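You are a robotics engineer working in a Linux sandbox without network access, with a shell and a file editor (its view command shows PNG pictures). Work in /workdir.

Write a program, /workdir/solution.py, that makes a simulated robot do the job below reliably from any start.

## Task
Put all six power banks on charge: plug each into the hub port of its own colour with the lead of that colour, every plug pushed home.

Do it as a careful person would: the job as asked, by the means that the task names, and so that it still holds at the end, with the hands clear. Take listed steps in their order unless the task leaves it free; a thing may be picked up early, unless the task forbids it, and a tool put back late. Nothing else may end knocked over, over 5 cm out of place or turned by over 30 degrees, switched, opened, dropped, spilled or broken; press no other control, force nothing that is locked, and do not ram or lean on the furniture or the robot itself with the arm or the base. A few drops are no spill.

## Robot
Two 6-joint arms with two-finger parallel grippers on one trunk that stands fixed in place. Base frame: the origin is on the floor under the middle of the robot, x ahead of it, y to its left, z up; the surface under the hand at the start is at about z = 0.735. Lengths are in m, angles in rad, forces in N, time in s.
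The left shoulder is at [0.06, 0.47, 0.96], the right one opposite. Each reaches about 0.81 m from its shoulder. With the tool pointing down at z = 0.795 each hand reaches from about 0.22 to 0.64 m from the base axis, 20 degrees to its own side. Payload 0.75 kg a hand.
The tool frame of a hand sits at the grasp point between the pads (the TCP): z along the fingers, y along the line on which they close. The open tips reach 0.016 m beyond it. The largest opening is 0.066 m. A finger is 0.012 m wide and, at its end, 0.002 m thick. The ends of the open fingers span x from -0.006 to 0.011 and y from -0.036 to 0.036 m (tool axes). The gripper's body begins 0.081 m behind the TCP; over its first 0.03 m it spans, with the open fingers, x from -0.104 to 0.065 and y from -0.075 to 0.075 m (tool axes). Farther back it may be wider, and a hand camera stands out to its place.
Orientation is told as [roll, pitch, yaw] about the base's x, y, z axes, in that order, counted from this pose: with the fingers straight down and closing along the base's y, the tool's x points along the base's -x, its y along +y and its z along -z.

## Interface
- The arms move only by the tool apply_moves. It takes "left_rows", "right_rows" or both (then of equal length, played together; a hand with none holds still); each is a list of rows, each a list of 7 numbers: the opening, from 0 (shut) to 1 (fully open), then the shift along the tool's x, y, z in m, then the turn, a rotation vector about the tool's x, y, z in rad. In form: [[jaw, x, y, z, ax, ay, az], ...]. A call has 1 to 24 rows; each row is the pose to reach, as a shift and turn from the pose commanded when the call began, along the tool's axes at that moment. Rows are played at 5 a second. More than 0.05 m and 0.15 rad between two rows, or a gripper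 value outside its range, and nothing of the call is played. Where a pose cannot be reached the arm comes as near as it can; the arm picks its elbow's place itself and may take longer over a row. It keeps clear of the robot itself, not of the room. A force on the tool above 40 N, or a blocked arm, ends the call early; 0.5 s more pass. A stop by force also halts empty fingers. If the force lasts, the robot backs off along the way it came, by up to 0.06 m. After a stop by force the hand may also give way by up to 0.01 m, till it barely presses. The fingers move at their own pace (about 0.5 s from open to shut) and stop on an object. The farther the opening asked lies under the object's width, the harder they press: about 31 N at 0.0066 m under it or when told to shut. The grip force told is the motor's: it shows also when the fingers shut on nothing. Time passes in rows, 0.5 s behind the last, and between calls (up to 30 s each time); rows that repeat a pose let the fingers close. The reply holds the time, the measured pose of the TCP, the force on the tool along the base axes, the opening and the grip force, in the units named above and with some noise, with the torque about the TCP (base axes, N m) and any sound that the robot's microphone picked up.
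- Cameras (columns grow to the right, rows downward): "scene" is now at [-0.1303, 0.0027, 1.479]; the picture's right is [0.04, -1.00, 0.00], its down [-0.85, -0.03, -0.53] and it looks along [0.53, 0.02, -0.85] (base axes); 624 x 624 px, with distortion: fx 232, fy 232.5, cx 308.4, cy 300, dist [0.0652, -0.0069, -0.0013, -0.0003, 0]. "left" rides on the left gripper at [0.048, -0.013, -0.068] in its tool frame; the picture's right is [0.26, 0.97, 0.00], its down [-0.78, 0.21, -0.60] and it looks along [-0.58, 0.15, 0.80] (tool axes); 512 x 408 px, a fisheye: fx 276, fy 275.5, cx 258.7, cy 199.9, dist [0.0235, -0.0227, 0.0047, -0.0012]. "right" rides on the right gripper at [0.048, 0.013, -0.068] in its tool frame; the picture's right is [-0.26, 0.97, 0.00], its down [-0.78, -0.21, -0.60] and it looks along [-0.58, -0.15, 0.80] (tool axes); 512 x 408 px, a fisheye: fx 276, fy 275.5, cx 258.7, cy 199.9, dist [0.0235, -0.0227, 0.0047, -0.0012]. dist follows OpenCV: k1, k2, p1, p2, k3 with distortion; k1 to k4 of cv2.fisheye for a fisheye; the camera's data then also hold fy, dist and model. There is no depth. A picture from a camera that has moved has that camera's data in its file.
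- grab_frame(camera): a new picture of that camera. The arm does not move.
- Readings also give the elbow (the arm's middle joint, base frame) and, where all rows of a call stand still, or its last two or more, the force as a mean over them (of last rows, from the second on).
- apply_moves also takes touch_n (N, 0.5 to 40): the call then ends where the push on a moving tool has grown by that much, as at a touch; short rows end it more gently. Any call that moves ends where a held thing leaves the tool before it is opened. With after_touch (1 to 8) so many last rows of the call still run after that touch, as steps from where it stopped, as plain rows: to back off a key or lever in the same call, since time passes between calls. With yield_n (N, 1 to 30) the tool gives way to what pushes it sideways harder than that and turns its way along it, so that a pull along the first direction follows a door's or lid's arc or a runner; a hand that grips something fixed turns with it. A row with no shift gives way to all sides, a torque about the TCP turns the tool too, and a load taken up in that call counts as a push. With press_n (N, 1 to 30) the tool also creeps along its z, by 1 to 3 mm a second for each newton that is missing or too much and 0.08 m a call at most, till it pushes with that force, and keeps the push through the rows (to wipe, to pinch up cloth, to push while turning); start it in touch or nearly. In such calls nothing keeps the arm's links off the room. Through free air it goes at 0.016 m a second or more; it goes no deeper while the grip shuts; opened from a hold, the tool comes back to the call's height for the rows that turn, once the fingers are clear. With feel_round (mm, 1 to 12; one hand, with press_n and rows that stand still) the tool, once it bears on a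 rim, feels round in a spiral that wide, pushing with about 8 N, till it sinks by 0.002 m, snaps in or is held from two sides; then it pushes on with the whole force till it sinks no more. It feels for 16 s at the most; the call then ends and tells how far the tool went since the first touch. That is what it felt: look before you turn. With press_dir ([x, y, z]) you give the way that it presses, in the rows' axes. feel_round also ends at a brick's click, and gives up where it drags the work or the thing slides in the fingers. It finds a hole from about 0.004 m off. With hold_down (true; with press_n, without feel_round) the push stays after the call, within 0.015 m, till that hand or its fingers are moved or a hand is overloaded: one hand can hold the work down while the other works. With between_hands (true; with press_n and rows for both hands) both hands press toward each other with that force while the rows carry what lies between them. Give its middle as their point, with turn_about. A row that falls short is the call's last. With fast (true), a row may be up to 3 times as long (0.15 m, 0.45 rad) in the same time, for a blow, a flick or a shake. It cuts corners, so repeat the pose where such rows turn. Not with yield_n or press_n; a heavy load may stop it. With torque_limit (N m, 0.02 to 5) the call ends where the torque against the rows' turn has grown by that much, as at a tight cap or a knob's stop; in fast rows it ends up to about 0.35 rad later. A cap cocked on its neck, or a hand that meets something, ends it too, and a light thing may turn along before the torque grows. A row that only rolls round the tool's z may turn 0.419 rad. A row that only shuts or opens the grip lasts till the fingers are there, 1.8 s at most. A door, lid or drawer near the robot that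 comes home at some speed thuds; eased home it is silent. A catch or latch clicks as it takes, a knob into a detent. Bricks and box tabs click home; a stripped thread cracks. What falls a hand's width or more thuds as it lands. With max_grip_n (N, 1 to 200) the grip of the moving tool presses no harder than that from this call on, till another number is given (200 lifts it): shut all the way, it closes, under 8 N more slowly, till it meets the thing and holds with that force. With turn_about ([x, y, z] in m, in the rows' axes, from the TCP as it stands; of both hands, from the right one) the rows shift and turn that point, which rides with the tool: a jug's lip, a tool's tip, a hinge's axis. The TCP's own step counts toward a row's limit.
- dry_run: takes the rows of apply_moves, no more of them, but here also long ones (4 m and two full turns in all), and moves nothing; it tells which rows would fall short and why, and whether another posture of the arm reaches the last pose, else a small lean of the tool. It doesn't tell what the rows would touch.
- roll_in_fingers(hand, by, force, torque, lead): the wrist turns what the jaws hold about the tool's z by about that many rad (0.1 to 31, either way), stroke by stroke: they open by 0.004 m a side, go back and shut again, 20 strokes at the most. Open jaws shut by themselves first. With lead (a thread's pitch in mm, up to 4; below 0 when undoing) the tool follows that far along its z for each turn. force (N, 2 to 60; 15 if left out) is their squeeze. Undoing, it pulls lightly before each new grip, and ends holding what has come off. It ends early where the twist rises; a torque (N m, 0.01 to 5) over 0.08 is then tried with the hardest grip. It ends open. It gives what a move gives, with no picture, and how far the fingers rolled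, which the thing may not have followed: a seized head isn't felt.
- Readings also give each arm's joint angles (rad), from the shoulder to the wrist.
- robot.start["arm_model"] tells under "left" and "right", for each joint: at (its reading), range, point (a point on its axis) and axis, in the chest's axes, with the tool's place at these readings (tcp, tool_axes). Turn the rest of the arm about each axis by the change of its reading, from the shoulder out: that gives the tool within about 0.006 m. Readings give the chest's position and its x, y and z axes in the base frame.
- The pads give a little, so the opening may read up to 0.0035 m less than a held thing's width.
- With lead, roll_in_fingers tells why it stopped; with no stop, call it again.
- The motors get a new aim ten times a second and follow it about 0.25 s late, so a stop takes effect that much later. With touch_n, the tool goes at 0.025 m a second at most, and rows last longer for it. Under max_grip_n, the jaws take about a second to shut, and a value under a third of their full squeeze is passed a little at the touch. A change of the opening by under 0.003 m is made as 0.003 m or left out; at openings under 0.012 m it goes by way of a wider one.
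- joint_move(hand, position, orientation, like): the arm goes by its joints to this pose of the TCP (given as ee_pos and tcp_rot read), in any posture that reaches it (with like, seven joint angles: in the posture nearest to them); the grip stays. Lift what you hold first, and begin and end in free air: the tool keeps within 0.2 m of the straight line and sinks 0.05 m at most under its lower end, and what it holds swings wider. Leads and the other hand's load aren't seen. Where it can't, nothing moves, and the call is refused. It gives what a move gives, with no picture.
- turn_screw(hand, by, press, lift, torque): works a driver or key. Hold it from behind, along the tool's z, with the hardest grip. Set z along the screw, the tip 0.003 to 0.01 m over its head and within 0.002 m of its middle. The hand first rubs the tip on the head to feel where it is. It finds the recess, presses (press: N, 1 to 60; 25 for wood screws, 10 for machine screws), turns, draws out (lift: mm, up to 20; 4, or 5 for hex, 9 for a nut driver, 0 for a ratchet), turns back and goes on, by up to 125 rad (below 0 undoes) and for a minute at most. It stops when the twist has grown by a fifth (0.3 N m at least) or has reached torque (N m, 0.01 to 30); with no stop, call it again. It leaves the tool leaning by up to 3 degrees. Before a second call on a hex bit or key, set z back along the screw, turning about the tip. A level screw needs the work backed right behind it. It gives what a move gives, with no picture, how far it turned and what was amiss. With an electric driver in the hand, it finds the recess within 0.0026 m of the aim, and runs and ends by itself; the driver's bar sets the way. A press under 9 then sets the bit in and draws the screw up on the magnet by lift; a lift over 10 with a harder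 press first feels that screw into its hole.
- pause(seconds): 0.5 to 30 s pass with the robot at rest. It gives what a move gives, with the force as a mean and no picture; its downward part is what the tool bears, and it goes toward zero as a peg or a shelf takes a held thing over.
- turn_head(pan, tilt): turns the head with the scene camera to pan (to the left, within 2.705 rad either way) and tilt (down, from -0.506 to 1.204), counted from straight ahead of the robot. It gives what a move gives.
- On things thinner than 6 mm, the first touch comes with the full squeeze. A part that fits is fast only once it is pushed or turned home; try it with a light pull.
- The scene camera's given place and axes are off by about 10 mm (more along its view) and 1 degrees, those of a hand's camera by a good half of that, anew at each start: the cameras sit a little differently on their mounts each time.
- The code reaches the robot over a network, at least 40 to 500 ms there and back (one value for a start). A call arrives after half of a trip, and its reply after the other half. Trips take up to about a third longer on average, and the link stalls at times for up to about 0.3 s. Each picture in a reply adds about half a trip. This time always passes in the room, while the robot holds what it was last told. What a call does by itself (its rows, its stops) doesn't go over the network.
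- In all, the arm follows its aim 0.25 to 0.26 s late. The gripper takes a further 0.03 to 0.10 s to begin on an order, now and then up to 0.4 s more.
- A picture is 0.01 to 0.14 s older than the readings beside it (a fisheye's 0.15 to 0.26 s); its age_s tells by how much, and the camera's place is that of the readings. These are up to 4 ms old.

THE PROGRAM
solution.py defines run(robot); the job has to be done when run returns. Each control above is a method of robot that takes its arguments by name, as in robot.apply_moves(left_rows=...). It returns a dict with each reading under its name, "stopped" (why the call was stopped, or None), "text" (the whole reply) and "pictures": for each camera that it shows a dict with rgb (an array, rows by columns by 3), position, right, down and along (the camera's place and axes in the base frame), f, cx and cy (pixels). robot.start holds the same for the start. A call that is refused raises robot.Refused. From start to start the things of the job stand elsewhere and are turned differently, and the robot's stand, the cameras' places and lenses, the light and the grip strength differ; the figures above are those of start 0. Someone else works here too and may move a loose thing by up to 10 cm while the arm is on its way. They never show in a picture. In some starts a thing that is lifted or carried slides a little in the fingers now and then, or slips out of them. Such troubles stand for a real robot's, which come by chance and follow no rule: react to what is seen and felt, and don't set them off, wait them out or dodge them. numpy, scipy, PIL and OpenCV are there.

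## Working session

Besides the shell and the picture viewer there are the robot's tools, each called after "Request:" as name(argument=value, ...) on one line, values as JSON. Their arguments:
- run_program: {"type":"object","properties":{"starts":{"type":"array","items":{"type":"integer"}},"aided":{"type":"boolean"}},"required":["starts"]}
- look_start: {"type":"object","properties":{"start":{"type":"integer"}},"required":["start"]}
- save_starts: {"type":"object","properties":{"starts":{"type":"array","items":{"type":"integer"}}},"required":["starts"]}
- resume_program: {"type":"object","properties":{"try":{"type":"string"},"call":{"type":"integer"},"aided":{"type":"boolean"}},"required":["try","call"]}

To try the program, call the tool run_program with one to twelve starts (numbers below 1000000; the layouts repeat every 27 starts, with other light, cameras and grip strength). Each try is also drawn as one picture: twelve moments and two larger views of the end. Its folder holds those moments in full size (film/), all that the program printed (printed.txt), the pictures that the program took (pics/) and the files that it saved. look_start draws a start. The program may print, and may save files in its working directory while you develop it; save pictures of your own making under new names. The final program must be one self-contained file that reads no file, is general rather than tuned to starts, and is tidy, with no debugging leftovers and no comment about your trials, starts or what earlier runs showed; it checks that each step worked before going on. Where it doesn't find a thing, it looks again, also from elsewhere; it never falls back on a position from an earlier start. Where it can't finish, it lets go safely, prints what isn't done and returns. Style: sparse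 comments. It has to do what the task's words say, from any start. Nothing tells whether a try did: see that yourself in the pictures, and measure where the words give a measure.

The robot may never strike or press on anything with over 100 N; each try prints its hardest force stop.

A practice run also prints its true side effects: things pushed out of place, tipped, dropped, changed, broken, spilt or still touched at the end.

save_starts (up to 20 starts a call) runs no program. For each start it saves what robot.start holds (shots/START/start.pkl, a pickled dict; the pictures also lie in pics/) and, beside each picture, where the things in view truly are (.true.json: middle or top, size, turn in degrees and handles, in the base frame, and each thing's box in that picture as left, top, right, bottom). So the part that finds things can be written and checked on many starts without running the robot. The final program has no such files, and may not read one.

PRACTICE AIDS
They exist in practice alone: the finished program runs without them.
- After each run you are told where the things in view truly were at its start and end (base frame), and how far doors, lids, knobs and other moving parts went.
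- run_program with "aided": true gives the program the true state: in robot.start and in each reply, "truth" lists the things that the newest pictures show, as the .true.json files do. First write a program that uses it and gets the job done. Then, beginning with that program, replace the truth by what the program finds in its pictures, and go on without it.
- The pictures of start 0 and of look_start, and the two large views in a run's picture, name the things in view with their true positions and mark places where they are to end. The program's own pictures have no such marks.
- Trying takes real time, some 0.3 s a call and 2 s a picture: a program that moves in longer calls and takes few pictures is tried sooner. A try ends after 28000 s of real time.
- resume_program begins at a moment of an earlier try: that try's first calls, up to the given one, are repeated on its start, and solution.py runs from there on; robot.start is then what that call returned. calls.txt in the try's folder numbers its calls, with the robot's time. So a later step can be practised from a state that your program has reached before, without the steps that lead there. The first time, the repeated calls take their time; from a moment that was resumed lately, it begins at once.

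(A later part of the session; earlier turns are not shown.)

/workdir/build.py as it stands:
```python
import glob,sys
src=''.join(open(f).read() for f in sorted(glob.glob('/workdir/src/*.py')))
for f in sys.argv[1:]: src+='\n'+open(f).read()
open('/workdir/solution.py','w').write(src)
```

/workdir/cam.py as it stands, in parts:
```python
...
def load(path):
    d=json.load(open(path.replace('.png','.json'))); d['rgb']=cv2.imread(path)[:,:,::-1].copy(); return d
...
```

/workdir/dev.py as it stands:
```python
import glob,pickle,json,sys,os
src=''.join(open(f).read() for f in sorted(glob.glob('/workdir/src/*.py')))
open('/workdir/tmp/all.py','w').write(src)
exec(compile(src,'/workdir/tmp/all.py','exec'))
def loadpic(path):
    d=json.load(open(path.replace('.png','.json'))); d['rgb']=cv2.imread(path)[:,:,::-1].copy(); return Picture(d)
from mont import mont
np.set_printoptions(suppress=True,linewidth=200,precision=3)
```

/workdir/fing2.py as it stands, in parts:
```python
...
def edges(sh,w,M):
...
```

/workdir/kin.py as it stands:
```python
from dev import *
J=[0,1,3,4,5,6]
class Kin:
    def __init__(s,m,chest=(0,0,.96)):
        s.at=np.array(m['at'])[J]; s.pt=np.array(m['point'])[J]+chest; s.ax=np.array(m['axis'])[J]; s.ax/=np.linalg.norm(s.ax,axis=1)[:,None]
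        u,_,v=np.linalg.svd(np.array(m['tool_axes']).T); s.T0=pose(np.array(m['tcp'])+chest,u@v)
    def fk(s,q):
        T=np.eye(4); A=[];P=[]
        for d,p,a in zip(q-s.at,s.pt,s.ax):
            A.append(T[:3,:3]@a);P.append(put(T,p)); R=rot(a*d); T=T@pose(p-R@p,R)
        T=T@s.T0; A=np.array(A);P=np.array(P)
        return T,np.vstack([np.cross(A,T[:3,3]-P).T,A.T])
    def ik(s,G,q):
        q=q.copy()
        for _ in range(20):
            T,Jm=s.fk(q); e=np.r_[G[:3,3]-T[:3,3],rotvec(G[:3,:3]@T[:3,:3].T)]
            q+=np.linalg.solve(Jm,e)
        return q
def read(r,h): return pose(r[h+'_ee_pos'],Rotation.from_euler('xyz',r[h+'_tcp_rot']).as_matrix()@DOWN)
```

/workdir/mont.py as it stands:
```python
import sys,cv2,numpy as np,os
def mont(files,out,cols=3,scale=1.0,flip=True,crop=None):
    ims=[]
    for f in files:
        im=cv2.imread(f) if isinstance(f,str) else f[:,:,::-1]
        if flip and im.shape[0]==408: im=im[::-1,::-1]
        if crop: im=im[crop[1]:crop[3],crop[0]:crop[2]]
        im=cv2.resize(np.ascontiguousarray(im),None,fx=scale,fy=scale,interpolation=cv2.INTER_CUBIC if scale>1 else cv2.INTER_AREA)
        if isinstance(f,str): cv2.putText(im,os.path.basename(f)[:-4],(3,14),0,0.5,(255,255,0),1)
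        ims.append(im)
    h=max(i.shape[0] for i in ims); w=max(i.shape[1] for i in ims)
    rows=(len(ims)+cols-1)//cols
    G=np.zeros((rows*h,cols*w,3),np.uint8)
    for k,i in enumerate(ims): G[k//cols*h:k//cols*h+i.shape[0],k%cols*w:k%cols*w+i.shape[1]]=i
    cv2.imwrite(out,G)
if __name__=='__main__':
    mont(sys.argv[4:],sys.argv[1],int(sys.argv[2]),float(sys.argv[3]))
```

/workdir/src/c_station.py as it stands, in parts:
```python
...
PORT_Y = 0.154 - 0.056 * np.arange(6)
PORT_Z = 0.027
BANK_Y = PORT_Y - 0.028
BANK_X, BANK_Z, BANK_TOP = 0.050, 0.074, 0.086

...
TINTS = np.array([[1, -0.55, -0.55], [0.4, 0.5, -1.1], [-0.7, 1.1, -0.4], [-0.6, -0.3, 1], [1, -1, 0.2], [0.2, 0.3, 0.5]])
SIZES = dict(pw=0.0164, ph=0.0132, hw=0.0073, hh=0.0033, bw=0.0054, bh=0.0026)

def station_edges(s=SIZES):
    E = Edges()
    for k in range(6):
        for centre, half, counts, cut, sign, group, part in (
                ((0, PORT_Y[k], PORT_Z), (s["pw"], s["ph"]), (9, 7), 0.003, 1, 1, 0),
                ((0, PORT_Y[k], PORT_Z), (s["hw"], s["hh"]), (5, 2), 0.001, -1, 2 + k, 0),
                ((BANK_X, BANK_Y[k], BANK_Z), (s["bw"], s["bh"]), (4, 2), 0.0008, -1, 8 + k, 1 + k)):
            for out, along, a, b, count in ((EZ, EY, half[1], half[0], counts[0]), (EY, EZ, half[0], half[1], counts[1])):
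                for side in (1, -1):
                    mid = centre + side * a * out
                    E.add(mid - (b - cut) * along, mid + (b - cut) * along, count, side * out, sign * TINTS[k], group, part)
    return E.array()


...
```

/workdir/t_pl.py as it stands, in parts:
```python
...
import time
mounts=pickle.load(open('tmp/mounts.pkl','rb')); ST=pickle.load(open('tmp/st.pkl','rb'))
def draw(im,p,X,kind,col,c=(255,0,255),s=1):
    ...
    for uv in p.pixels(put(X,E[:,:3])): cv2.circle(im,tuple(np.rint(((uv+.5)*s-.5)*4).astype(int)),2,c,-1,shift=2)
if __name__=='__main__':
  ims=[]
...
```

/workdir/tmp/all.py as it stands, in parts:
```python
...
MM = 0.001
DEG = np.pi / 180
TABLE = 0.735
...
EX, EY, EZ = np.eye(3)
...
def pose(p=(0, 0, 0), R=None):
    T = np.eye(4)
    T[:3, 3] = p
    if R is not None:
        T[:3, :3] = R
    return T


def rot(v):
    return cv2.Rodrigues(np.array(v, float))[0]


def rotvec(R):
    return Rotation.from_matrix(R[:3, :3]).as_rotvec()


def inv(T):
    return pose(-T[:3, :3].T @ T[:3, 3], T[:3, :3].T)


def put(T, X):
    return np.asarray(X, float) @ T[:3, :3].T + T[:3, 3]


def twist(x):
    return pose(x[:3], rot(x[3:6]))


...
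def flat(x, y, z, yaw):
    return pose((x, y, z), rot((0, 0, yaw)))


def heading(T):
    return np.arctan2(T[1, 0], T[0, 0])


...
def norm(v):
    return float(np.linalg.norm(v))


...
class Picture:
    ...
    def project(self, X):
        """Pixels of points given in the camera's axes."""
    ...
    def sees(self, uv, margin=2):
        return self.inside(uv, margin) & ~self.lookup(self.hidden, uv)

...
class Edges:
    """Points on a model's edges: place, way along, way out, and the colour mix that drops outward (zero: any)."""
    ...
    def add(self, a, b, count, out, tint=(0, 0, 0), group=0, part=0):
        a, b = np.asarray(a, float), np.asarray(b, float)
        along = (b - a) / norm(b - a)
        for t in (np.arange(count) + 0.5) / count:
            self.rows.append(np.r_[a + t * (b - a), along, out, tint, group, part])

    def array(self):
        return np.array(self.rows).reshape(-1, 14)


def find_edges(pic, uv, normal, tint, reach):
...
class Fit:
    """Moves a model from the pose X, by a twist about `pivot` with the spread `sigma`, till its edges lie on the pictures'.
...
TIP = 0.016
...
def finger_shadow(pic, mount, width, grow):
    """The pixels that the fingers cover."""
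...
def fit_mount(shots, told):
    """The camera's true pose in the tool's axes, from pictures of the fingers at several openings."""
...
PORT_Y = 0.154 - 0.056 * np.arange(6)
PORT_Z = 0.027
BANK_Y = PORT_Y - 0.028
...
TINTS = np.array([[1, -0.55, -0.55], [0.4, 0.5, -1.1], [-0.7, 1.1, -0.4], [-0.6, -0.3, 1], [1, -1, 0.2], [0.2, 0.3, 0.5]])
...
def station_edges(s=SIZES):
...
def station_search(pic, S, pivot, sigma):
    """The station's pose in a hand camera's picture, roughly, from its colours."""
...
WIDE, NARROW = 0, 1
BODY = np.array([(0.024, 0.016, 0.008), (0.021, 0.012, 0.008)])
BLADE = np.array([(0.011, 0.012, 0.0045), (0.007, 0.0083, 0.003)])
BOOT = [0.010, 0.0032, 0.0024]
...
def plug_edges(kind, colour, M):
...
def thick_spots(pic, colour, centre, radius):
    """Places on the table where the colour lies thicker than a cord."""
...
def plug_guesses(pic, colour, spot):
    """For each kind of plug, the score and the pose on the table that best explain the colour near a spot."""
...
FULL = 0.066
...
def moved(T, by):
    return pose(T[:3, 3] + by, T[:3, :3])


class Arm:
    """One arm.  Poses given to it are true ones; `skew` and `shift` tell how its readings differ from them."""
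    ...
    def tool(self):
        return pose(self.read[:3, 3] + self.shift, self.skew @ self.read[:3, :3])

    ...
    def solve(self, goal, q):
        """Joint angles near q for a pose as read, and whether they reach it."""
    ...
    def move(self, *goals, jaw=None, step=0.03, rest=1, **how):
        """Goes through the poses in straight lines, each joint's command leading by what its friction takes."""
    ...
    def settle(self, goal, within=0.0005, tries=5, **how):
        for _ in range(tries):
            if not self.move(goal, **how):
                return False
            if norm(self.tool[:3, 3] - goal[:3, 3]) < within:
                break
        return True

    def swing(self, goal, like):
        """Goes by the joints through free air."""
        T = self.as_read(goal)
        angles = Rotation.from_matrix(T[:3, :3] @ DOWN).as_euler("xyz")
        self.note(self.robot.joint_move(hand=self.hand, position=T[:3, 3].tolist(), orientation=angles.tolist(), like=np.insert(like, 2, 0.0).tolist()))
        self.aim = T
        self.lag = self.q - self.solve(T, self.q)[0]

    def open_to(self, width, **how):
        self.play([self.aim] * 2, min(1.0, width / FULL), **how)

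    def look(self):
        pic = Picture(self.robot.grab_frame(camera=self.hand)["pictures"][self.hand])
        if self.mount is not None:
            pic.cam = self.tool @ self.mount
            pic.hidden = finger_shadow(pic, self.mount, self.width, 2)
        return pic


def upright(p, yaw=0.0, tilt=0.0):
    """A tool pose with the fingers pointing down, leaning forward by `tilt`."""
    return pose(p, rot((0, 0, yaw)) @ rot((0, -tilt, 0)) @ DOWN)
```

View /workdir/tmp/a.png

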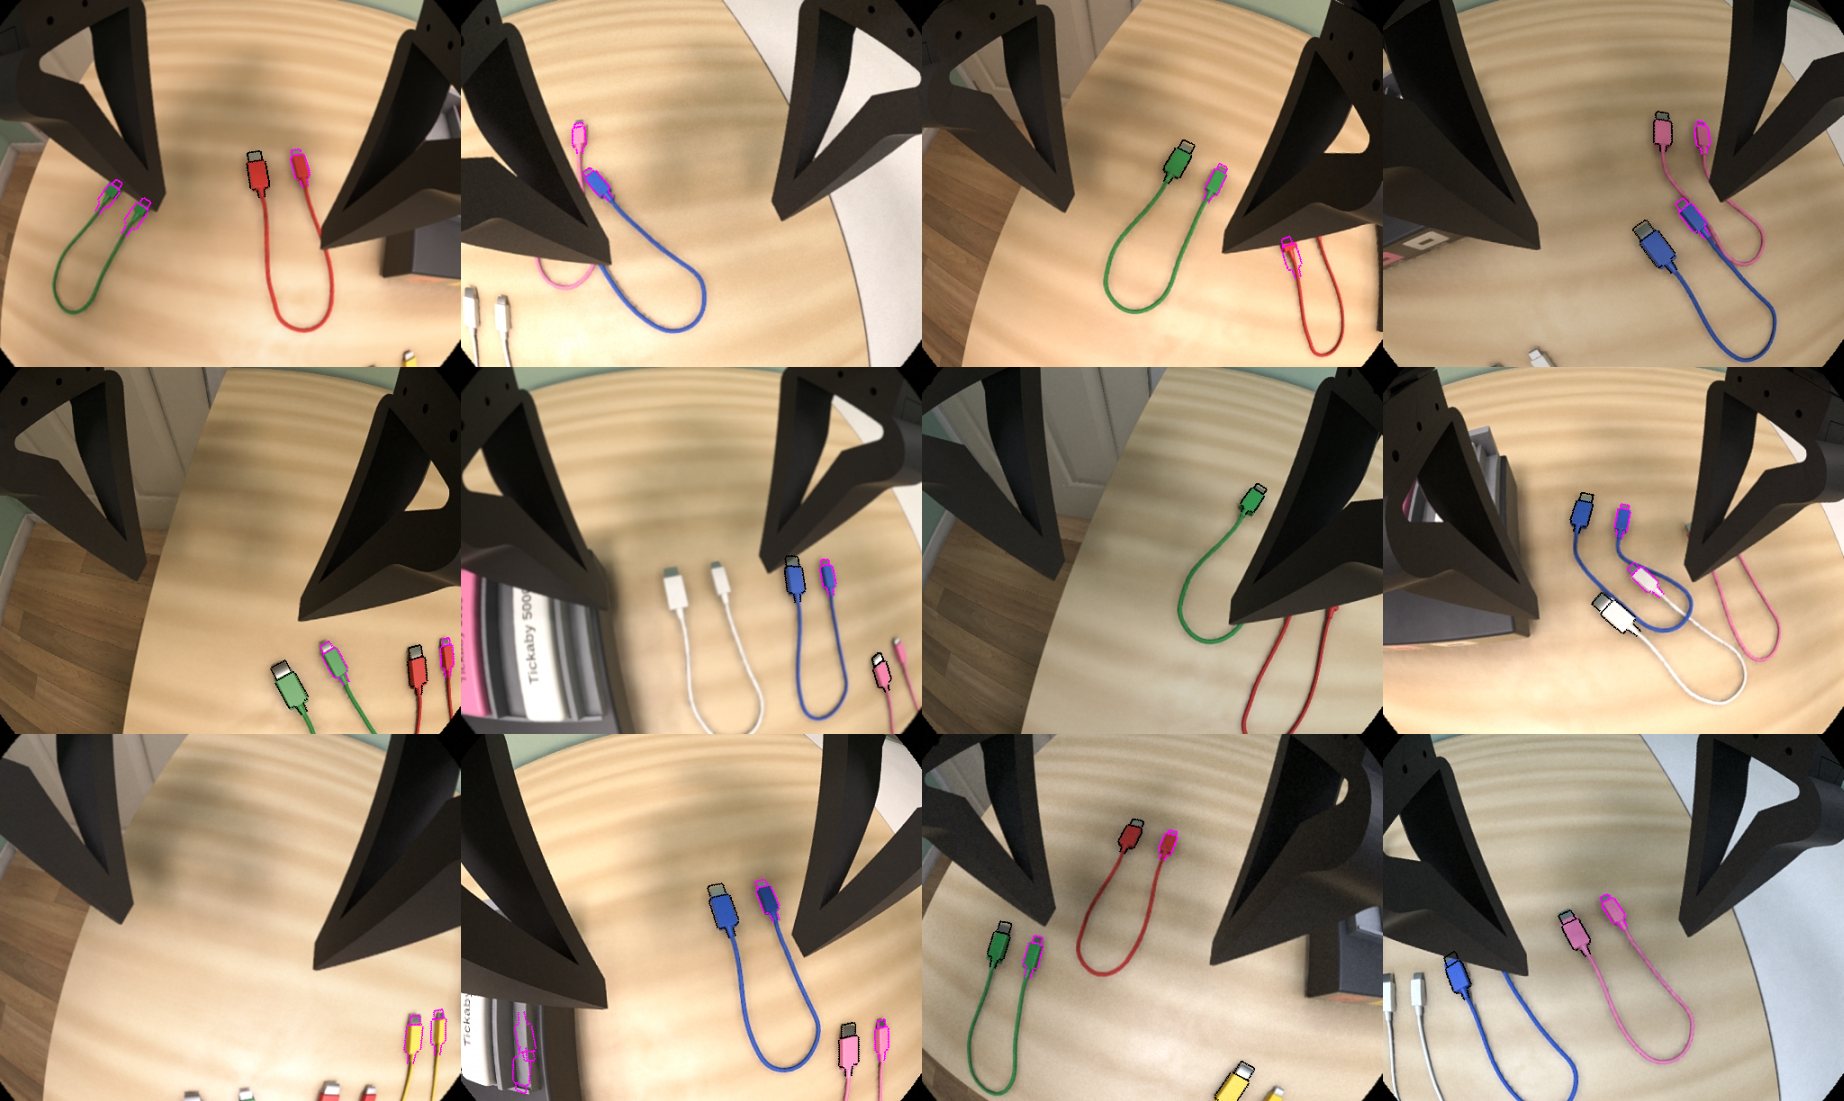

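```bash
cd /workdir; cat > xlib.py <<'E'
import pickle
np.set_printoptions(suppress=True,linewidth=200,precision=1)
class Rec:
    def __init__(s,r): s.r=r; s.start=r.start; s.Refused=r.Refused; s.n=0; s.truth=r.start.get('truth'); s.log=[]
    def __getattr__(s,name):
        f=getattr(s.r,name)
        def g(**kw):
            s.n+=1; rep=f(**kw)
            if name=='grab_frame': s.truth=rep.get('truth')
            return rep
        return g
    def true(s,name):
        for t in s.truth:
            if t['name']==name: return t
def tplug(R,name,kind):
    t=R.true(name)
    if t is None: return None
    X=pose(t['centre'],rot((0,0,(t['yaw']+90)*DEG))@rot((0,(t['tilt']-90)*DEG,0)))
    return X@pose(((BODY[kind][0]+BOOT[0]-BLADE[kind][0])/2,0,0))
def show(T): return '%s %s'%(T[:3,3]*1e3,rotvec(T)/DEG)
SHOTS=[]
def shot(R,a,tag):
    p=a.look(); SHOTS.append(dict(tag=tag,n=R.n,hand=a.hand,cam=p.cam,tool=a.tool,read=a.read,mount=a.mount,width=a.width,truth=R.truth)); return p
def calibrate(R,a):
    a.swing(upright((0.40,0.40*a.side,0.95)),a.q)
    shots=[]
    for w in (FULL,0.036):
        a.open_to(w); shots.append((a.look(),a.width))
    f=fit_mount(shots,inv(a.read)@shots[0][0].told); a.mount=inv(f.pose); print('mount',a.hand,show(a.mount),f.share)
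    a.open_to(FULL)
def station_fit(p,S,wide=True):
    piv=pose(p.cam[:3,3]); sig=np.r_[.025,.025,.015,.06,.06,.07]
    X=station_search(p,S,piv,sig)[0] if wide else None
    E=station_edges()
    return Fit([(p,p.cam,lambda M:E)],S,piv,sig,(8,5,3,2,1.5),start=X,groups=13,grow=.5,slack=[(1+k,EY,.001) for k in range(6)])
def rebias(a,S,seen):
    T=S@inv(seen)@a.tool; a.skew=T[:3,:3]@a.read[:3,:3].T; a.shift=T[:3,3]-a.read[:3,3]
    print('bias',a.shift*1e3,rotvec(a.skew)/DEG)
def plug_fit(p,X,kind,c,sig=(.004,.004,.006,.04,.04,.08)):
    return Fit([(p,p.cam,lambda M:plug_edges(kind,c,M))],X,X@pose((-.012,0,0)),np.array(sig),(6,4,3,2,1.5),groups=3,grow=.3)
def find(R,a,c,kind,near,tag):
    p=shot(R,a,tag); best=None
    for sp in thick_spots(p,c,near,.06):
        g=plug_guesses(p,c,sp)[kind]
        if best is None or g[0]>best[0]: best=g
    f=plug_fit(p,best[1],kind,c); print(tag,'score %.2f share %.2f'%(best[0],f.share),show(f.pose),'spread',f.spread[:6]*1e3)
    return f.pose
def grasp_pose(X,kind,tilt,up=0.,back=None):
    back=BODY[kind][0]*0.55 if back is None else back
    G=flat(*X[:3,3],heading(X))@pose((-back,0,-.004+up))@upright((0,0,0),0,tilt)
    return G@pose((0,0,-TIP))
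def pick(R,a,c,kind,near,tilt,yaw=0):
    a.move(upright((near[0]-.03,near[1],TABLE+.10),yaw,.1),jaw=.6)
    X=find(R,a,c,kind,near,'far')
    lift=.005*np.sin(tilt)
    a.settle(grasp_pose(X,kind,tilt,.03),.002,jaw=.5)
    X=find(R,a,c,kind,X[:3,3],'mid')
    a.settle(grasp_pose(X,kind,tilt,.012),.001)
    X=find(R,a,c,kind,X[:3,3],'near')
    a.settle(grasp_pose(X,kind,tilt,lift+.0003),.0006,4)
    print('down',show(inv(grasp_pose(X,kind,tilt,lift+.0003))@a.tool),a.force)
    p=shot(R,a,'open'); f=plug_fit(p,X,kind,c); H=inv(a.tool)@f.pose; print('open',f.share,show(H))
    a.open_to(0); print('width',a.width,a.grip)
    p=shot(R,a,'shut'); f=plug_fit(p,a.tool@H,kind,c); print('shut',f.share,show(inv(a.tool)@f.pose))
    return H
E
cat > exp1.py <<'E'
def run(robot):
    R=Rec(robot); a=Arm(R,'left'); b=Arm(R,'right')
    try:
        calibrate(R,b); calibrate(R,a)
        S=flat(0.4256,0.0777,TABLE,-7*DEG)
        a.move(upright(put(S,(-.07,.12,.06)),-7*DEG,.5)); p=shot(R,a,'st'); f=station_fit(p,S); print(f.share); rebias(a,S,f.pose)
        a.move(upright(put(S,(-.07,.2,.15)),-7*DEG,.3))
        tilt=.35
        H=pick(R,a,0,WIDE,(.535,.378),tilt)
        name='wide red plug'
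        def rep(tag):
            shot(R,a,tag); X=tplug(R,name,WIDE); print(tag,R.n,'plug in port',show(inv(P)@X),'| tool',show(inv(P)@a.tool@H),'F',a.force); return X
        P=S@pose((0,PORT_Y[0],PORT_Z))
        rep('held')
        a.move(moved(a.tool,(0,0,.02)),moved(a.tool,(-.17,0,.03)))
        G=P@pose((-.025,0,0))@inv(H)
        a.move(moved(G,(-.02,0,.0)),G); a.settle(G)
        for k in range(3):
            X=rep('pre'); G=moved(a.tool,put(P,(-.016,0,0))-X[:3,3]); a.settle(G,.0004); print('   miss',(a.tool[:3,3]-G[:3,3])*1e3,a.lags*1e3)
        rep('pre')
        ax=P[:3,0]
        for d in (.004,.007,.010,.014,.018,.024,.030):
            ok=a.move(moved(G,ax*d),step=.003,rest=2); print(ok,[l for l in a.reply['text'].split('\n') if not l.startswith(('left_','right_','chest','head','time','left j'))]); rep('in%d'%(d*1e3))
    finally:
        pickle.dump(SHOTS,open('shots.pkl','wb'))
E
python3 build.py xlib.py exp1.py
```

```text
(no output)
```

Request:
run_program(starts=[0], aided=true)

```text
start 0: the program ran to its end; ended at 70 s after 73 calls; force stops 0; side effects: lead red a is still touched; picture: runs/010_start0/film.png
truly, at the start (base frame, m): short red lead middle [0.46, 0.337, 0.737]; wide red plug middle [0.535, 0.378, 0.739], turned -75.0 degrees; narrow red plug middle [0.546, 0.34, 0.739], turned -75.0 degrees; short yellow lead middle [0.275, 0.21, 0.737]; wide yellow plug middle [0.348, 0.255, 0.739], turned -71.0 degrees; narrow yellow plug middle [0.361, 0.217, 0.739], turned -71.0 degrees; short green lead middle [0.428, 0.53, 0.737]; wide green plug middle [0.512, 0.513, 0.739], turned -115.0 degrees; narrow green plug middle [0.495, 0.477, 0.739], turned -115.0 degrees; short blue lead middle [0.455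, -0.352, 0.738]; wide blue plug middle [0.515, -0.29, 0.74], turned -57.0 degrees; narrow blue plug middle [0.536, -0.324, 0.739], turned -59.0 degrees; short pink lead middle [0.508, -0.287, 0.737]; wide pink plug middle [0.591, -0.269, 0.739], turned -92.0 degrees; narrow pink plug middle [0.591, -0.309, 0.739], turned -91.0 degrees; short white lead middle [0.353, -0.184, 0.737]
truly, at the end (base frame, m): short red lead middle [0.355, 0.251, 0.741]; wide red plug middle [0.446, 0.23, 0.766], turned -99.0 degrees; narrow red plug middle [0.388, 0.315, 0.739], turned -26.0 degrees; short yellow lead middle [0.285, 0.204, 0.737]; wide yellow plug middle [0.368, 0.238, 0.739], turned -70.0 degrees; narrow yellow plug middle [0.362, 0.217, 0.739], turned -69.0 degrees; short green lead middle [0.428, 0.53, 0.737]; wide green plug middle [0.512, 0.513, 0.739], turned -115.0 degrees; narrow green plug middle [0.495, 0.477, 0.739], turned -115.0 degrees; short blue lead middle [0.455, -0.352, 0.738]; wide blue plug middle [0.515, -0.29, 0.74], turned -57.0 degrees; narrow blue plug middle [0.536, -0.324, 0.739], turned -59.0 degrees; short pink lead middle [0.508, -0.287, 0.737]; wide pink plug middle [0.591, -0.269, 0.739], turned -92.0 degrees; narrow pink plug middle [0.591, -0.309, 0.739], turned -91.0 degrees; short white lead middle [0.353, -0.184, 0.737]
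mount right [ 37.9  14.1 -66.8] [-25.4 -33.4 101.2] 0.9952830188679245
mount left [ 46.8  -8.4 -68.9] [-31.6 -23.9  72.5] 0.9811320754716981
1.0
bias [ 0.1 -3.3 -3. ] [ 4.1 -2.6 -6.2]
far score 0.89 share 0.82 [556.  381.3 736.7] [-0.8 -0.6 15.5] spread [ 1.7  0.2  2.6 32.  36.3  6.2]
mid score 0.92 share 0.81 [549.6 381.6 737.3] [ 0.5 -1.5 16. ] spread [ 1.   0.1  1.1 25.8 30.1  4.5]
near score 0.96 share 0.82 [547.8 380.9 738.3] [ 0.2 -3.6 15.6] spread [ 0.9  0.1  0.9 22.  16.4  5.3]
down [-0.4  0.2  0.5] [0.1 0.1 0.6] [ 8.4 -2.5 -6.2]
open 0.8157894736842105 [-12.4   0.6  18.7] [  -1.4 -163.9   -0.9]
width 0.0148 30.9
shut 0.6739130434782609 [-12.5   0.3  18.4] [  -1.2 -163.8   -1.2]
held 37 plug in port [ 82.6 161.7 -22. ] [ 0.  0. 22.] | tool [ 84.1 162.4 -23.8] [ 0.1 -4.  22.8] F [ 6.8 -1.4 -2.7]
pre 45 plug in port [-26.3   0.5   2. ] [ 0.  0. -2.] | tool [-24.6  -0.9   0.2] [-0.1 -0.1 -0.1] F [ 6.9 -6.1 -6.4]
   miss [-0.8 -0.1 -0.5] [[ 0.8 31.2  6.5  1.9 10.   8.5]
 [-1.8  6.6 -1.1  0.9  8.   7.5]]
pre 51 plug in port [-17.1  -0.2  -1. ] [ 0.  0. -1.] | tool [-15.1  -1.4  -2.2] [-0.1 -0.3  0.2] F [ 8.5 -5.7 -6.1]
   miss [ 0.2 -0.   0.1] [[  1.3  30.9   9.9   7.5  10.    8.5]
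 [ -1.8   6.6  -1.1   6.5   1.4 -11.6]]
pre 54 plug in port [-16.1  -0.1   0. ] [ 0.  0. -1.] | tool [-13.8  -1.3  -1.2] [-0.4 -0.2 -0.1] F [ 0.8 -0.8 -6.8]
   miss [0.2 0.3 0. ] [[ 3.7 30.9  9.9  7.5  8.1  6.4]
 [-1.8  6.3 -4.  -4.5  3.1  1.6]]
pre 59 plug in port [-16.1  -0.3   0. ] [ 0.  0. -2.] | tool [-13.6  -0.9  -1.2] [-0.4 -0.2 -0.1] F [ 2.5 -1.5  2.1]
True []
in4 61 plug in port [-13.1   0.1   0. ] [ 0.  0. -2.] | tool [-10.5  -0.6  -1.2] [-0.4 -0.1 -0.3] F [-6.4  3.7  3.7]
True []
in7 63 plug in port [-10.   -0.6   0. ] [ 0.  0. -2.] | tool [-7.5 -2.1 -1.7] [-0.2 -0.1 -0.5] F [-8.9  5.4  2.8]
True []
in10 65 plug in port [-9.9 -1.6 -1. ] [ 0.  0. -2.] | tool [-7.5 -2.5 -2.6] [-0.1  0.3 -0.1] F [-13.1   6.8   4.3]
True []
in14 67 plug in port [-9.9 -1.6 -1. ] [ 0.  0. -2.] | tool [-7.2 -2.6 -3.3] [ 0.1  0.9 -0.1] F [-19.5   8.7  10.5]
True []
in18 69 plug in port [-10.1  -1.6  -7. ] [ 0.2 10.  -2. ] | tool [-5.9 -2.6 -8.5] [ 0.7  1.3 -0.4] F [-28.7  12.4   6.2]
True []
in24 71 plug in port [ 8.6 -0.2 -1.4] [ 0.3 17.  -2. ] | tool [13.1 -1.5 -1.1] [-0.5 -0.7 -0.4] F [-21.9   9.    4.5]
True []
in30 73 plug in port [12.6 -0.7  0.4] [ 0.3 18.  -2. ] | tool [17.9 -1.7  1.1] [-0.6 -0.8 -0.2] F [-23.5  10.    4.7]
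```

```bash
cd /workdir; ls runs/010_start0/pics/*left.png | tail -12 | xargs python3 mont.py tmp/a.png 4 0.9
```

```text
(no output)
```

View /workdir/tmp/a.png

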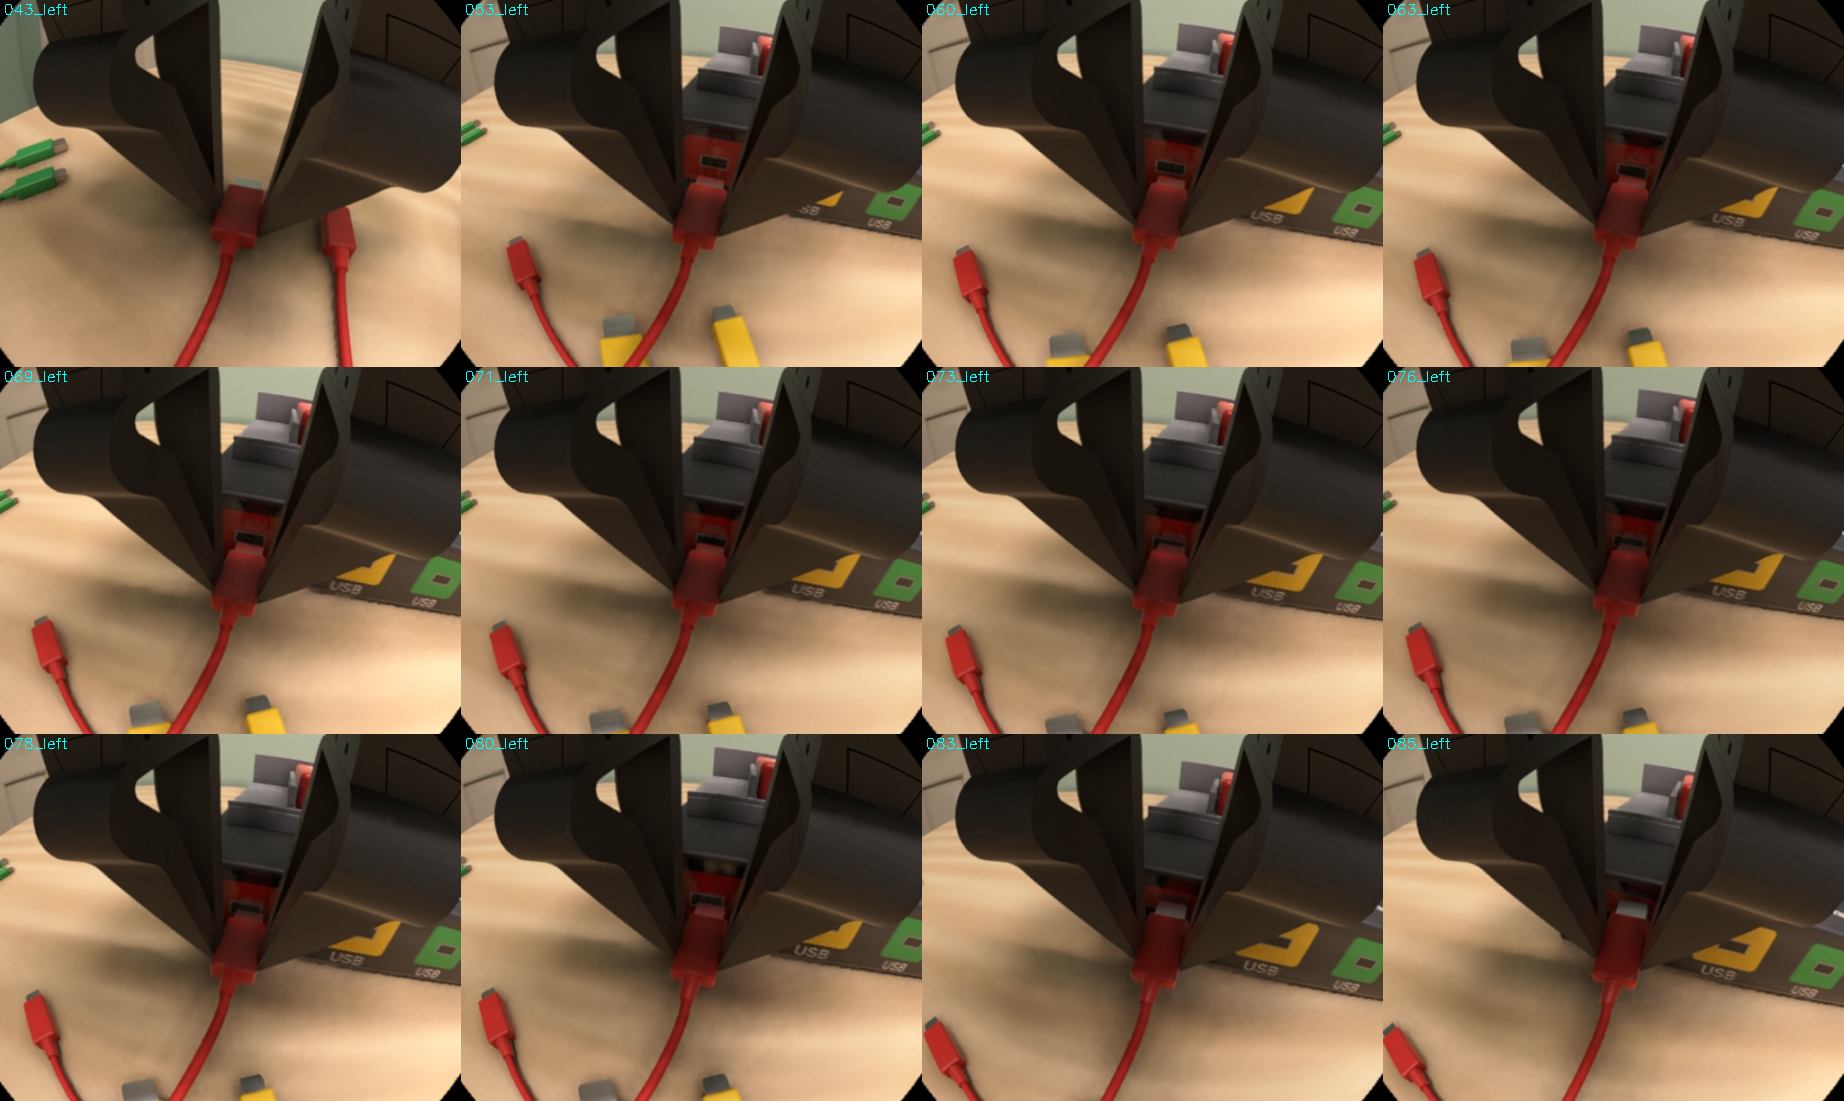

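View /workdir/runs/010_start0/film.png

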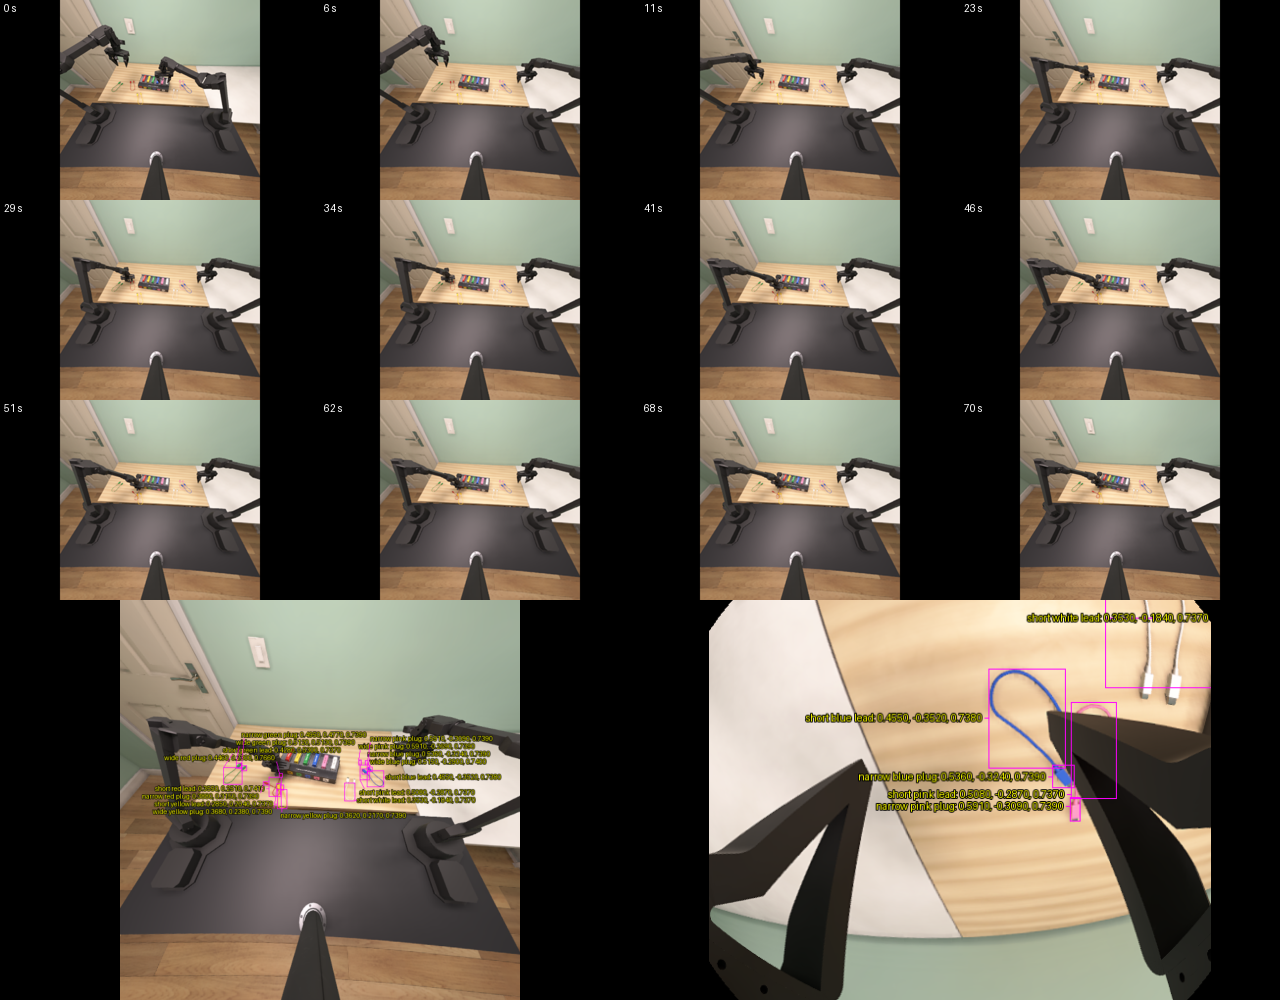

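```bash
cd /workdir; cat > ba2.py <<'E'
from kin import *
def BA(sets,edges,par,free,reaches=(3,2,1.5,1.5),prior=None,ngroups=0):
    # sets: list of [pic, M(model in cam), extra]; edges(par,M,extra)
    par=dict(par)
    for reach in reaches:
        n=len(free); H=np.eye(n)*1e-3; g=np.zeros(n); back=[]; allr=[];allg=[]
        for st in sets:
            p,M,ex=st; E=edges(par,M,ex); P=put(M,E[:,:3]); uv=p.project(P); ok=p.sees(uv,3)
            t=p.project(put(M,E[:,:3]+1e-5*E[:,3:6]))-uv; o=p.project(put(M,E[:,:3]+1e-5*E[:,6:9]))-uv
            nn=t[:,::-1]*(1,-1); nn/=np.linalg.norm(nn,axis=1,keepdims=True); nn*=np.sign((nn*o).sum(1))[:,None]
            d,w=find_edges(p,uv,nn,E[:,9:12],reach); w=w*ok
            A=[]
            for k in free:
                E2=edges({**par,k:par[k]+.001},M,ex)
                A.append(((p.project(put(M,E2[:,:3]))-uv)*nn).sum(1)/.001 if len(E2)==len(E) else np.zeros(len(E)))
            A=np.array(A).T
            B=np.array([((p.project(put(M@twist(e*1e-6),E[:,:3]))-uv)*nn).sum(1)/1e-3 for e in np.eye(6)]).T
            x=np.zeros(6); Pr=np.diag(prior if prior is not None else [1e-4]*6)
            for _ in range(6):
                W=w/(1+((d-B@x)/(.3*reach))**2)**2; Hb=B.T@(W[:,None]*B)+Pr; x=np.linalg.solve(Hb,B.T@(W*d))
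            C=np.linalg.solve(Hb,B.T@(W[:,None]*A)); A2=A-B@C; r=d-B@x
            H+=A2.T@(W[:,None]*A2); g+=A2.T@(W*r); back.append((x,C)); allr.append(r[w>.3]); allg.append(E[w>.3,12])
        dp=np.linalg.solve(H,g)
        for k,v in zip(free,dp): par[k]+=v
        for st,(x,C) in zip(sets,back): st[1]=st[1]@twist((x-C@dp)*1e-3)
        allr=np.concatenate(allr); allg=np.concatenate(allg)
        print({int(k):round(float(np.median(abs(allr[allg==k]))),2) for k in np.unique(allg)})
    sd=np.sqrt(np.diag(np.linalg.inv(H)))*.3
    print(' '.join('%s=%.2f(%.2f)'%(k,par[k],s) for k,s in zip(free,sd))); return par
def st_edges(s,M,ex):
    s={k:v*MM for k,v in s.items()}; E=Edges(); eye=inv(M)[:3,3]
    for k in range(6):
        for centre,half,counts,cut,sign,group in (((0,PORT_Y[k],s['pz']),(s['pw'],s['ph']),(9,7),.003,1,1),((s['hx'],PORT_Y[k]+s['hy'],s['pz']+s['hz']),(s['hw'],s['hh']),(5,2),.001,-1,2),((s['bx'],BANK_Y[k]+s['by'],s['bz']),(s['bw'],s['bh']),(4,2),.0008,-1,3)):
            for out,along,a,b,count in ((EZ,EY,half[1],half[0],counts[0]),(EY,EZ,half[0],half[1],counts[1])):
                for side in (1,-1):
                    mid=centre+side*a*out; E.add(mid-(b-cut)*along,mid+(b-cut)*along,count,side*out,sign*TINTS[k],group)
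        y=BANK_Y[k]+s['by']; r=s['r']
        for side in (1,-1):
            c=np.array([0,y+side*(s['w']-r),.086-r]); v=(eye-c)*(0,1,1); out=np.cross(EX,v); out/=norm(out); out*=np.sign(out@(0,side,1))
            if side*(eye[1]-y)<0.008 and k<5: E.add(c+r*out+.058*EX,c+r*out+.138*EX,10,out,TINTS[k],4)
        E.add((0,PORT_Y[k]-.028,s['z0']),(0,PORT_Y[k]+.028,s['z0']),6,-EZ,(-.33,-.33,-.33),5)
    return E.array()
if __name__=='__main__':
    ST=pickle.load(open('tmp/st.pkl','rb')); mounts=pickle.load(open('tmp/mounts.pkl','rb')); sets=[]
    for r,h,l,M,S,share,cnt,v in ST:
        if share<.85: continue
        p=Picture(l[2]); p.cam=read(l[3],h)@M; p.hidden=finger_shadow(p,mounts[r[5:16]+h],l[3][h+'_width'],3); sets.append([p,inv(p.cam)@S,None])
    par=dict(pz=27,pw=16.4,ph=13.2,hx=0,hy=0,hz=0,hw=7.3,hh=3.3,bx=50,by=0,bz=74,bw=5.4,bh=2.6,r=4,w=12,z0=1)
    par=BA(sets,st_edges,par,[k for k in par if k not in ('w',)],(5,4,3,2,1.5,1.5))
    pickle.dump([(s[1]) for s in sets],open('tmp/stM.pkl','wb'))
    ims=[]
    for p,M,_ in (sets[1],sets[8],sets[40],sets[60]):
        im=cv2.resize((255*(p.rgb/255)**.7).astype(np.uint8),None,fx=3,fy=3,interpolation=cv2.INTER_CUBIC); uv=p.project(put(M,st_edges(par,M,None)[:,:3])); uv=uv[p.sees(uv)]
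        for q in uv: cv2.circle(im,tuple(np.rint(q*3+1).astype(int)),1,(0,255,255),-1)
        c=np.median(uv,0).astype(int)*3; y0=np.clip(c[1]-250,0,1224-560); x0=np.clip(c[0]-380,0,1536-760); ims.append(im[y0:y0+560,x0:x0+760][::-1,::-1])
    mont(ims,'tmp/a.png',2,1,flip=False)
E
time python3 ba2.py
```

```text
{1: 0.33, 2: 0.31, 3: 0.45, 4: 0.36, 5: 0.34}
{1: 0.13, 2: 0.28, 3: 0.38, 4: 0.17, 5: 0.21}
{1: 0.12, 2: 0.27, 3: 0.37, 4: 0.14, 5: 0.19}
{1: 0.12, 2: 0.27, 3: 0.37, 4: 0.14, 5: 0.18}
{1: 0.11, 2: 0.26, 3: 0.36, 4: 0.14, 5: 0.18}
{1: 0.11, 2: 0.25, 3: 0.35, 4: 0.13, 5: 0.18}
pz=27.61(0.04) pw=16.98(0.00) ph=13.67(0.01) hx=-0.39(0.02) hy=0.16(0.01) hz=0.10(0.01) hw=7.31(0.01) hh=3.46(0.01) bx=50.39(0.05) by=0.07(0.01) bz=73.60(0.03) bw=5.30(0.01) bh=2.49(0.01) r=4.02(0.05) z0=0.64(0.04)
real	0m54.073s
user	0m53.799s
sys	0m0.415s
```

View /workdir/tmp/a.png

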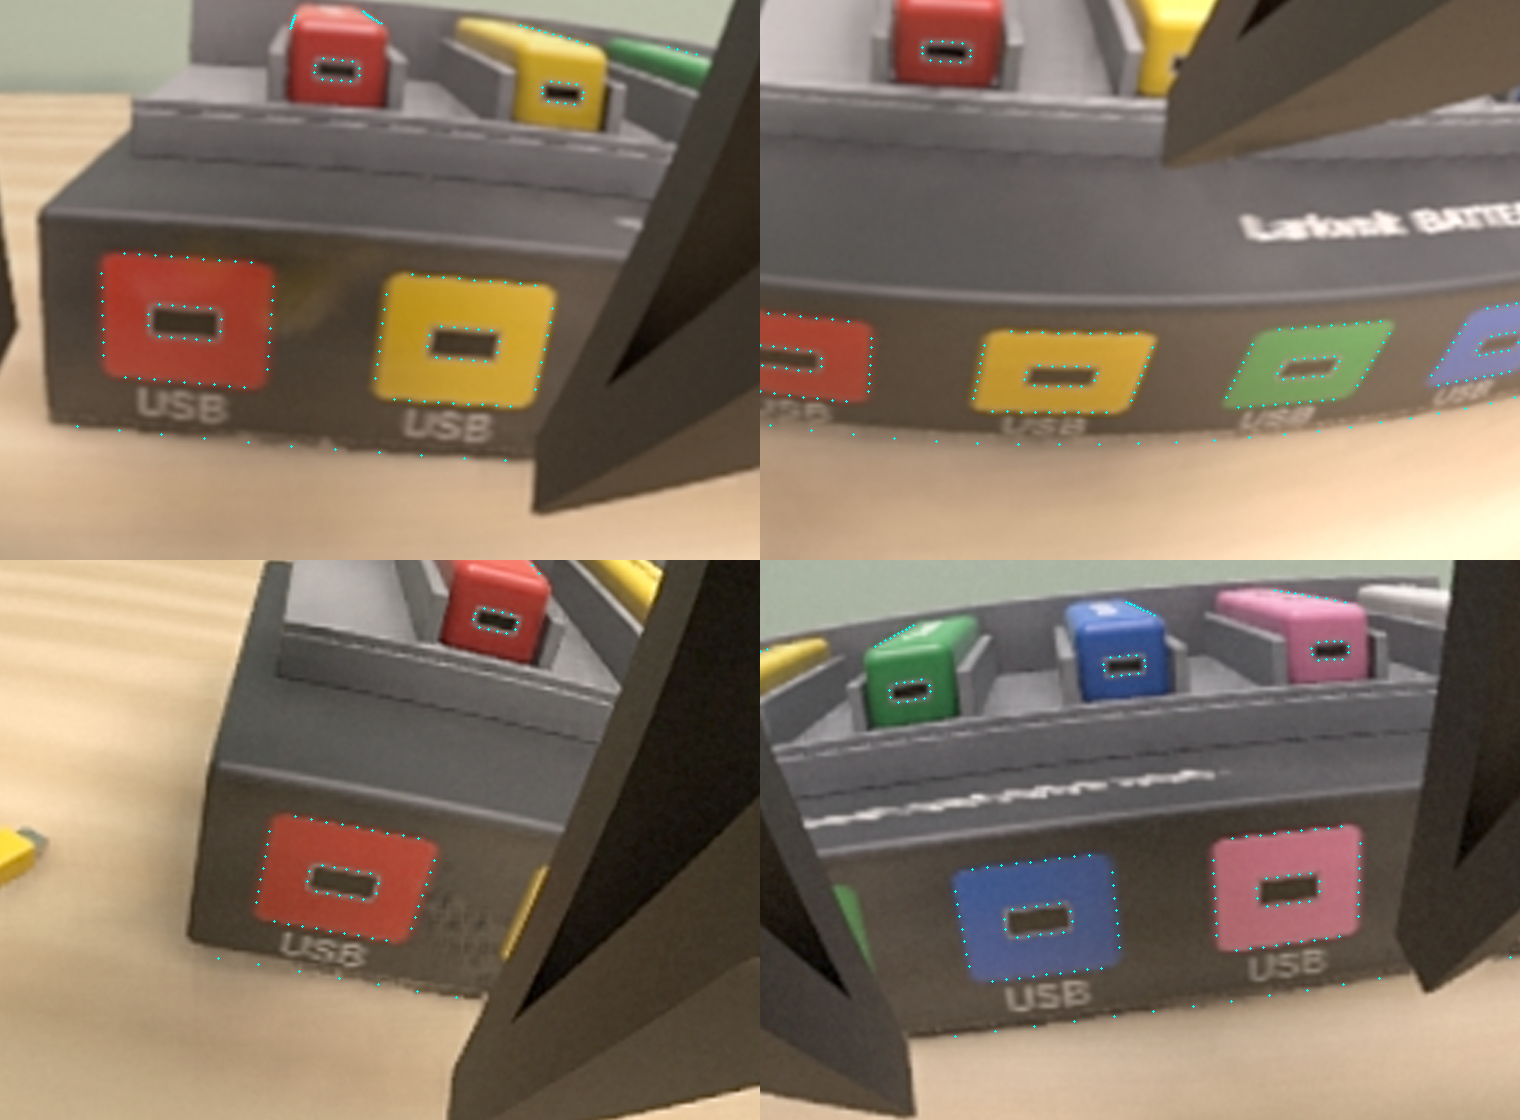

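```bash
cd /workdir; python3 - <<'E'
s=open('src/c_station.py').read()
s=s.replace('PORT_Z = 0.027','PORT_Z = 0.028').replace('BANK_X, BANK_Z, BANK_TOP = 0.050, 0.074, 0.086','BANK_X, BANK_Z, BANK_TOP = 0.0504, 0.074, 0.0864')
s=s.replace('pw=0.0164, ph=0.0132, hw=0.0073, hh=0.0033, bw=0.0054, bh=0.0026','pw=0.017, ph=0.0137, hw=0.0073, hh=0.0034, bw=0.0053, bh=0.0025')
s=s.replace('((0, PORT_Y[k], PORT_Z), (s["hw"]','((-0.0003, PORT_Y[k], PORT_Z), (s["hw"]')
open('src/c_station.py','w').write(s)
E
cat > ba3.py <<'E'
from ba2 import *
import dev
def pl_edges(s,M,ex):
    kind,c=ex; dev.BODY[kind]=np.array([s['L'],s['W'],s['H']])*MM; dev.BLADE[kind]=np.array([s['l'],s['w'],s['h']])*MM; dev.BOOT[:]=[s['bl']*MM,s['b0']*MM,s['b1']*MM]; dev.ROUND=s['r']*MM
    return plug_edges(kind,c,M)
if __name__=='__main__':
    ST=pickle.load(open('tmp/st.pkl','rb')); mounts=pickle.load(open('tmp/mounts.pkl','rb')); Ms=pickle.load(open('tmp/stM.pkl','rb')); sets=[[],[]]
    ST=[s for s in ST if s[5]>=.85]
    for (r,h,l,M,S,share,cnt,v),Mc in zip(ST,Ms):
        p=Picture(l[2]); S0=flat(*S[:2,3],TABLE+.0004,heading(S)); p.cam=S0@inv(Mc); p.hidden=finger_shadow(p,mounts[r[5:16]+h],l[3][h+'_width'],3)
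        for c in range(5):
            for sp in thick_spots(p,c,p.cam[:2,3],.14)[:4]:
                q=put(inv(S0),(*sp,TABLE))
                if q[0]>-.005 and abs(q[1])<.2: continue
                g=plug_guesses(p,c,sp); k=int(g[1][0]>g[0][0])
                if g[k][0]>.8: sets[k].append([p,inv(p.cam)@g[k][1],(k,c)])
    print([len(s) for s in sets]); pickle.dump(sets,open('tmp/plsets.pkl','wb'))
E
time python3 ba3.py; cat > ba4.py <<'E'
from ba3 import *
sets=pickle.load(open('tmp/plsets.pkl','rb')); ims=[]
for k,par in enumerate((dict(L=24,W=16,H=8,l=11,w=12,h=4.5,bl=10,b0=3.2,b1=2.4,r=1),dict(L=21,W=12,H=8,l=7,w=8.3,h=3,bl=10,b0=3.2,b1=2.4,r=1))):
    par=BA(sets[k],pl_edges,par,['L','W','H','l','w','h','b0','b1','r'],(4,3,2,2,1.5,1.5),prior=[1e-3,1e-3,1,.01,.01,1e-4])
    for p,M,ex in sorted(sets[k],key=lambda s:norm(s[1][:3,3]))[:10:2]:
        im=cv2.resize((255*(p.rgb/255)**.7).astype(np.uint8),None,fx=4,fy=4,interpolation=cv2.INTER_CUBIC); uv=p.project(put(M,pl_edges(par,M,ex)[:,:3]))
        for q in uv: cv2.circle(im,tuple(np.rint(q*4+1.5).astype(int)),1,(0,255,255),-1)
        c=np.median(uv,0).astype(int)*4; y0=np.clip(c[1]-200,0,1632-400); x0=np.clip(c[0]-170,0,2048-340); ims.append(im[y0:y0+400,x0:x0+340][::-1,::-1])
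mont(ims,'tmp/a.png',5,1,flip=False)
E
python3 ba4.py
```

```text
[27, 35]
{1: 0.38, 2: 1.21, 3: 0.31}
{1: 0.14, 2: 0.28, 3: 0.19}
{1: 0.11, 2: 0.17, 3: 0.19}
{1: 0.11, 2: 0.2, 3: 0.18}
{1: 0.1, 2: 0.21, 3: 0.18}
{1: 0.09, 2: 0.21, 3: 0.17}
L=27.42(0.06) W=15.44(0.06) H=7.64(0.09) l=8.51(0.04) w=12.35(0.06) h=4.19(0.07) b0=3.20(0.03) b1=2.02(0.03) r=1.01(0.13)
{1: 0.46, 2: 0.44, 3: 0.2}
{1: 0.12, 2: 0.21, 3: 0.16}
{1: 0.1, 2: 0.21, 3: 0.13}
{1: 0.1, 2: 0.21, 3: 0.13}
{1: 0.1, 2: 0.21, 3: 0.13}
{1: 0.09, 2: 0.19, 3: 0.14}
L=23.72(0.05) W=11.66(0.04) H=7.98(0.09) l=6.29(0.04) w=8.34(0.05) h=2.34(0.07) b0=3.18(0.02) b1=2.01(0.02) r=1.45(0.10)
real	0m21.221s
user	0m20.616s
sys	0m0.755s
```

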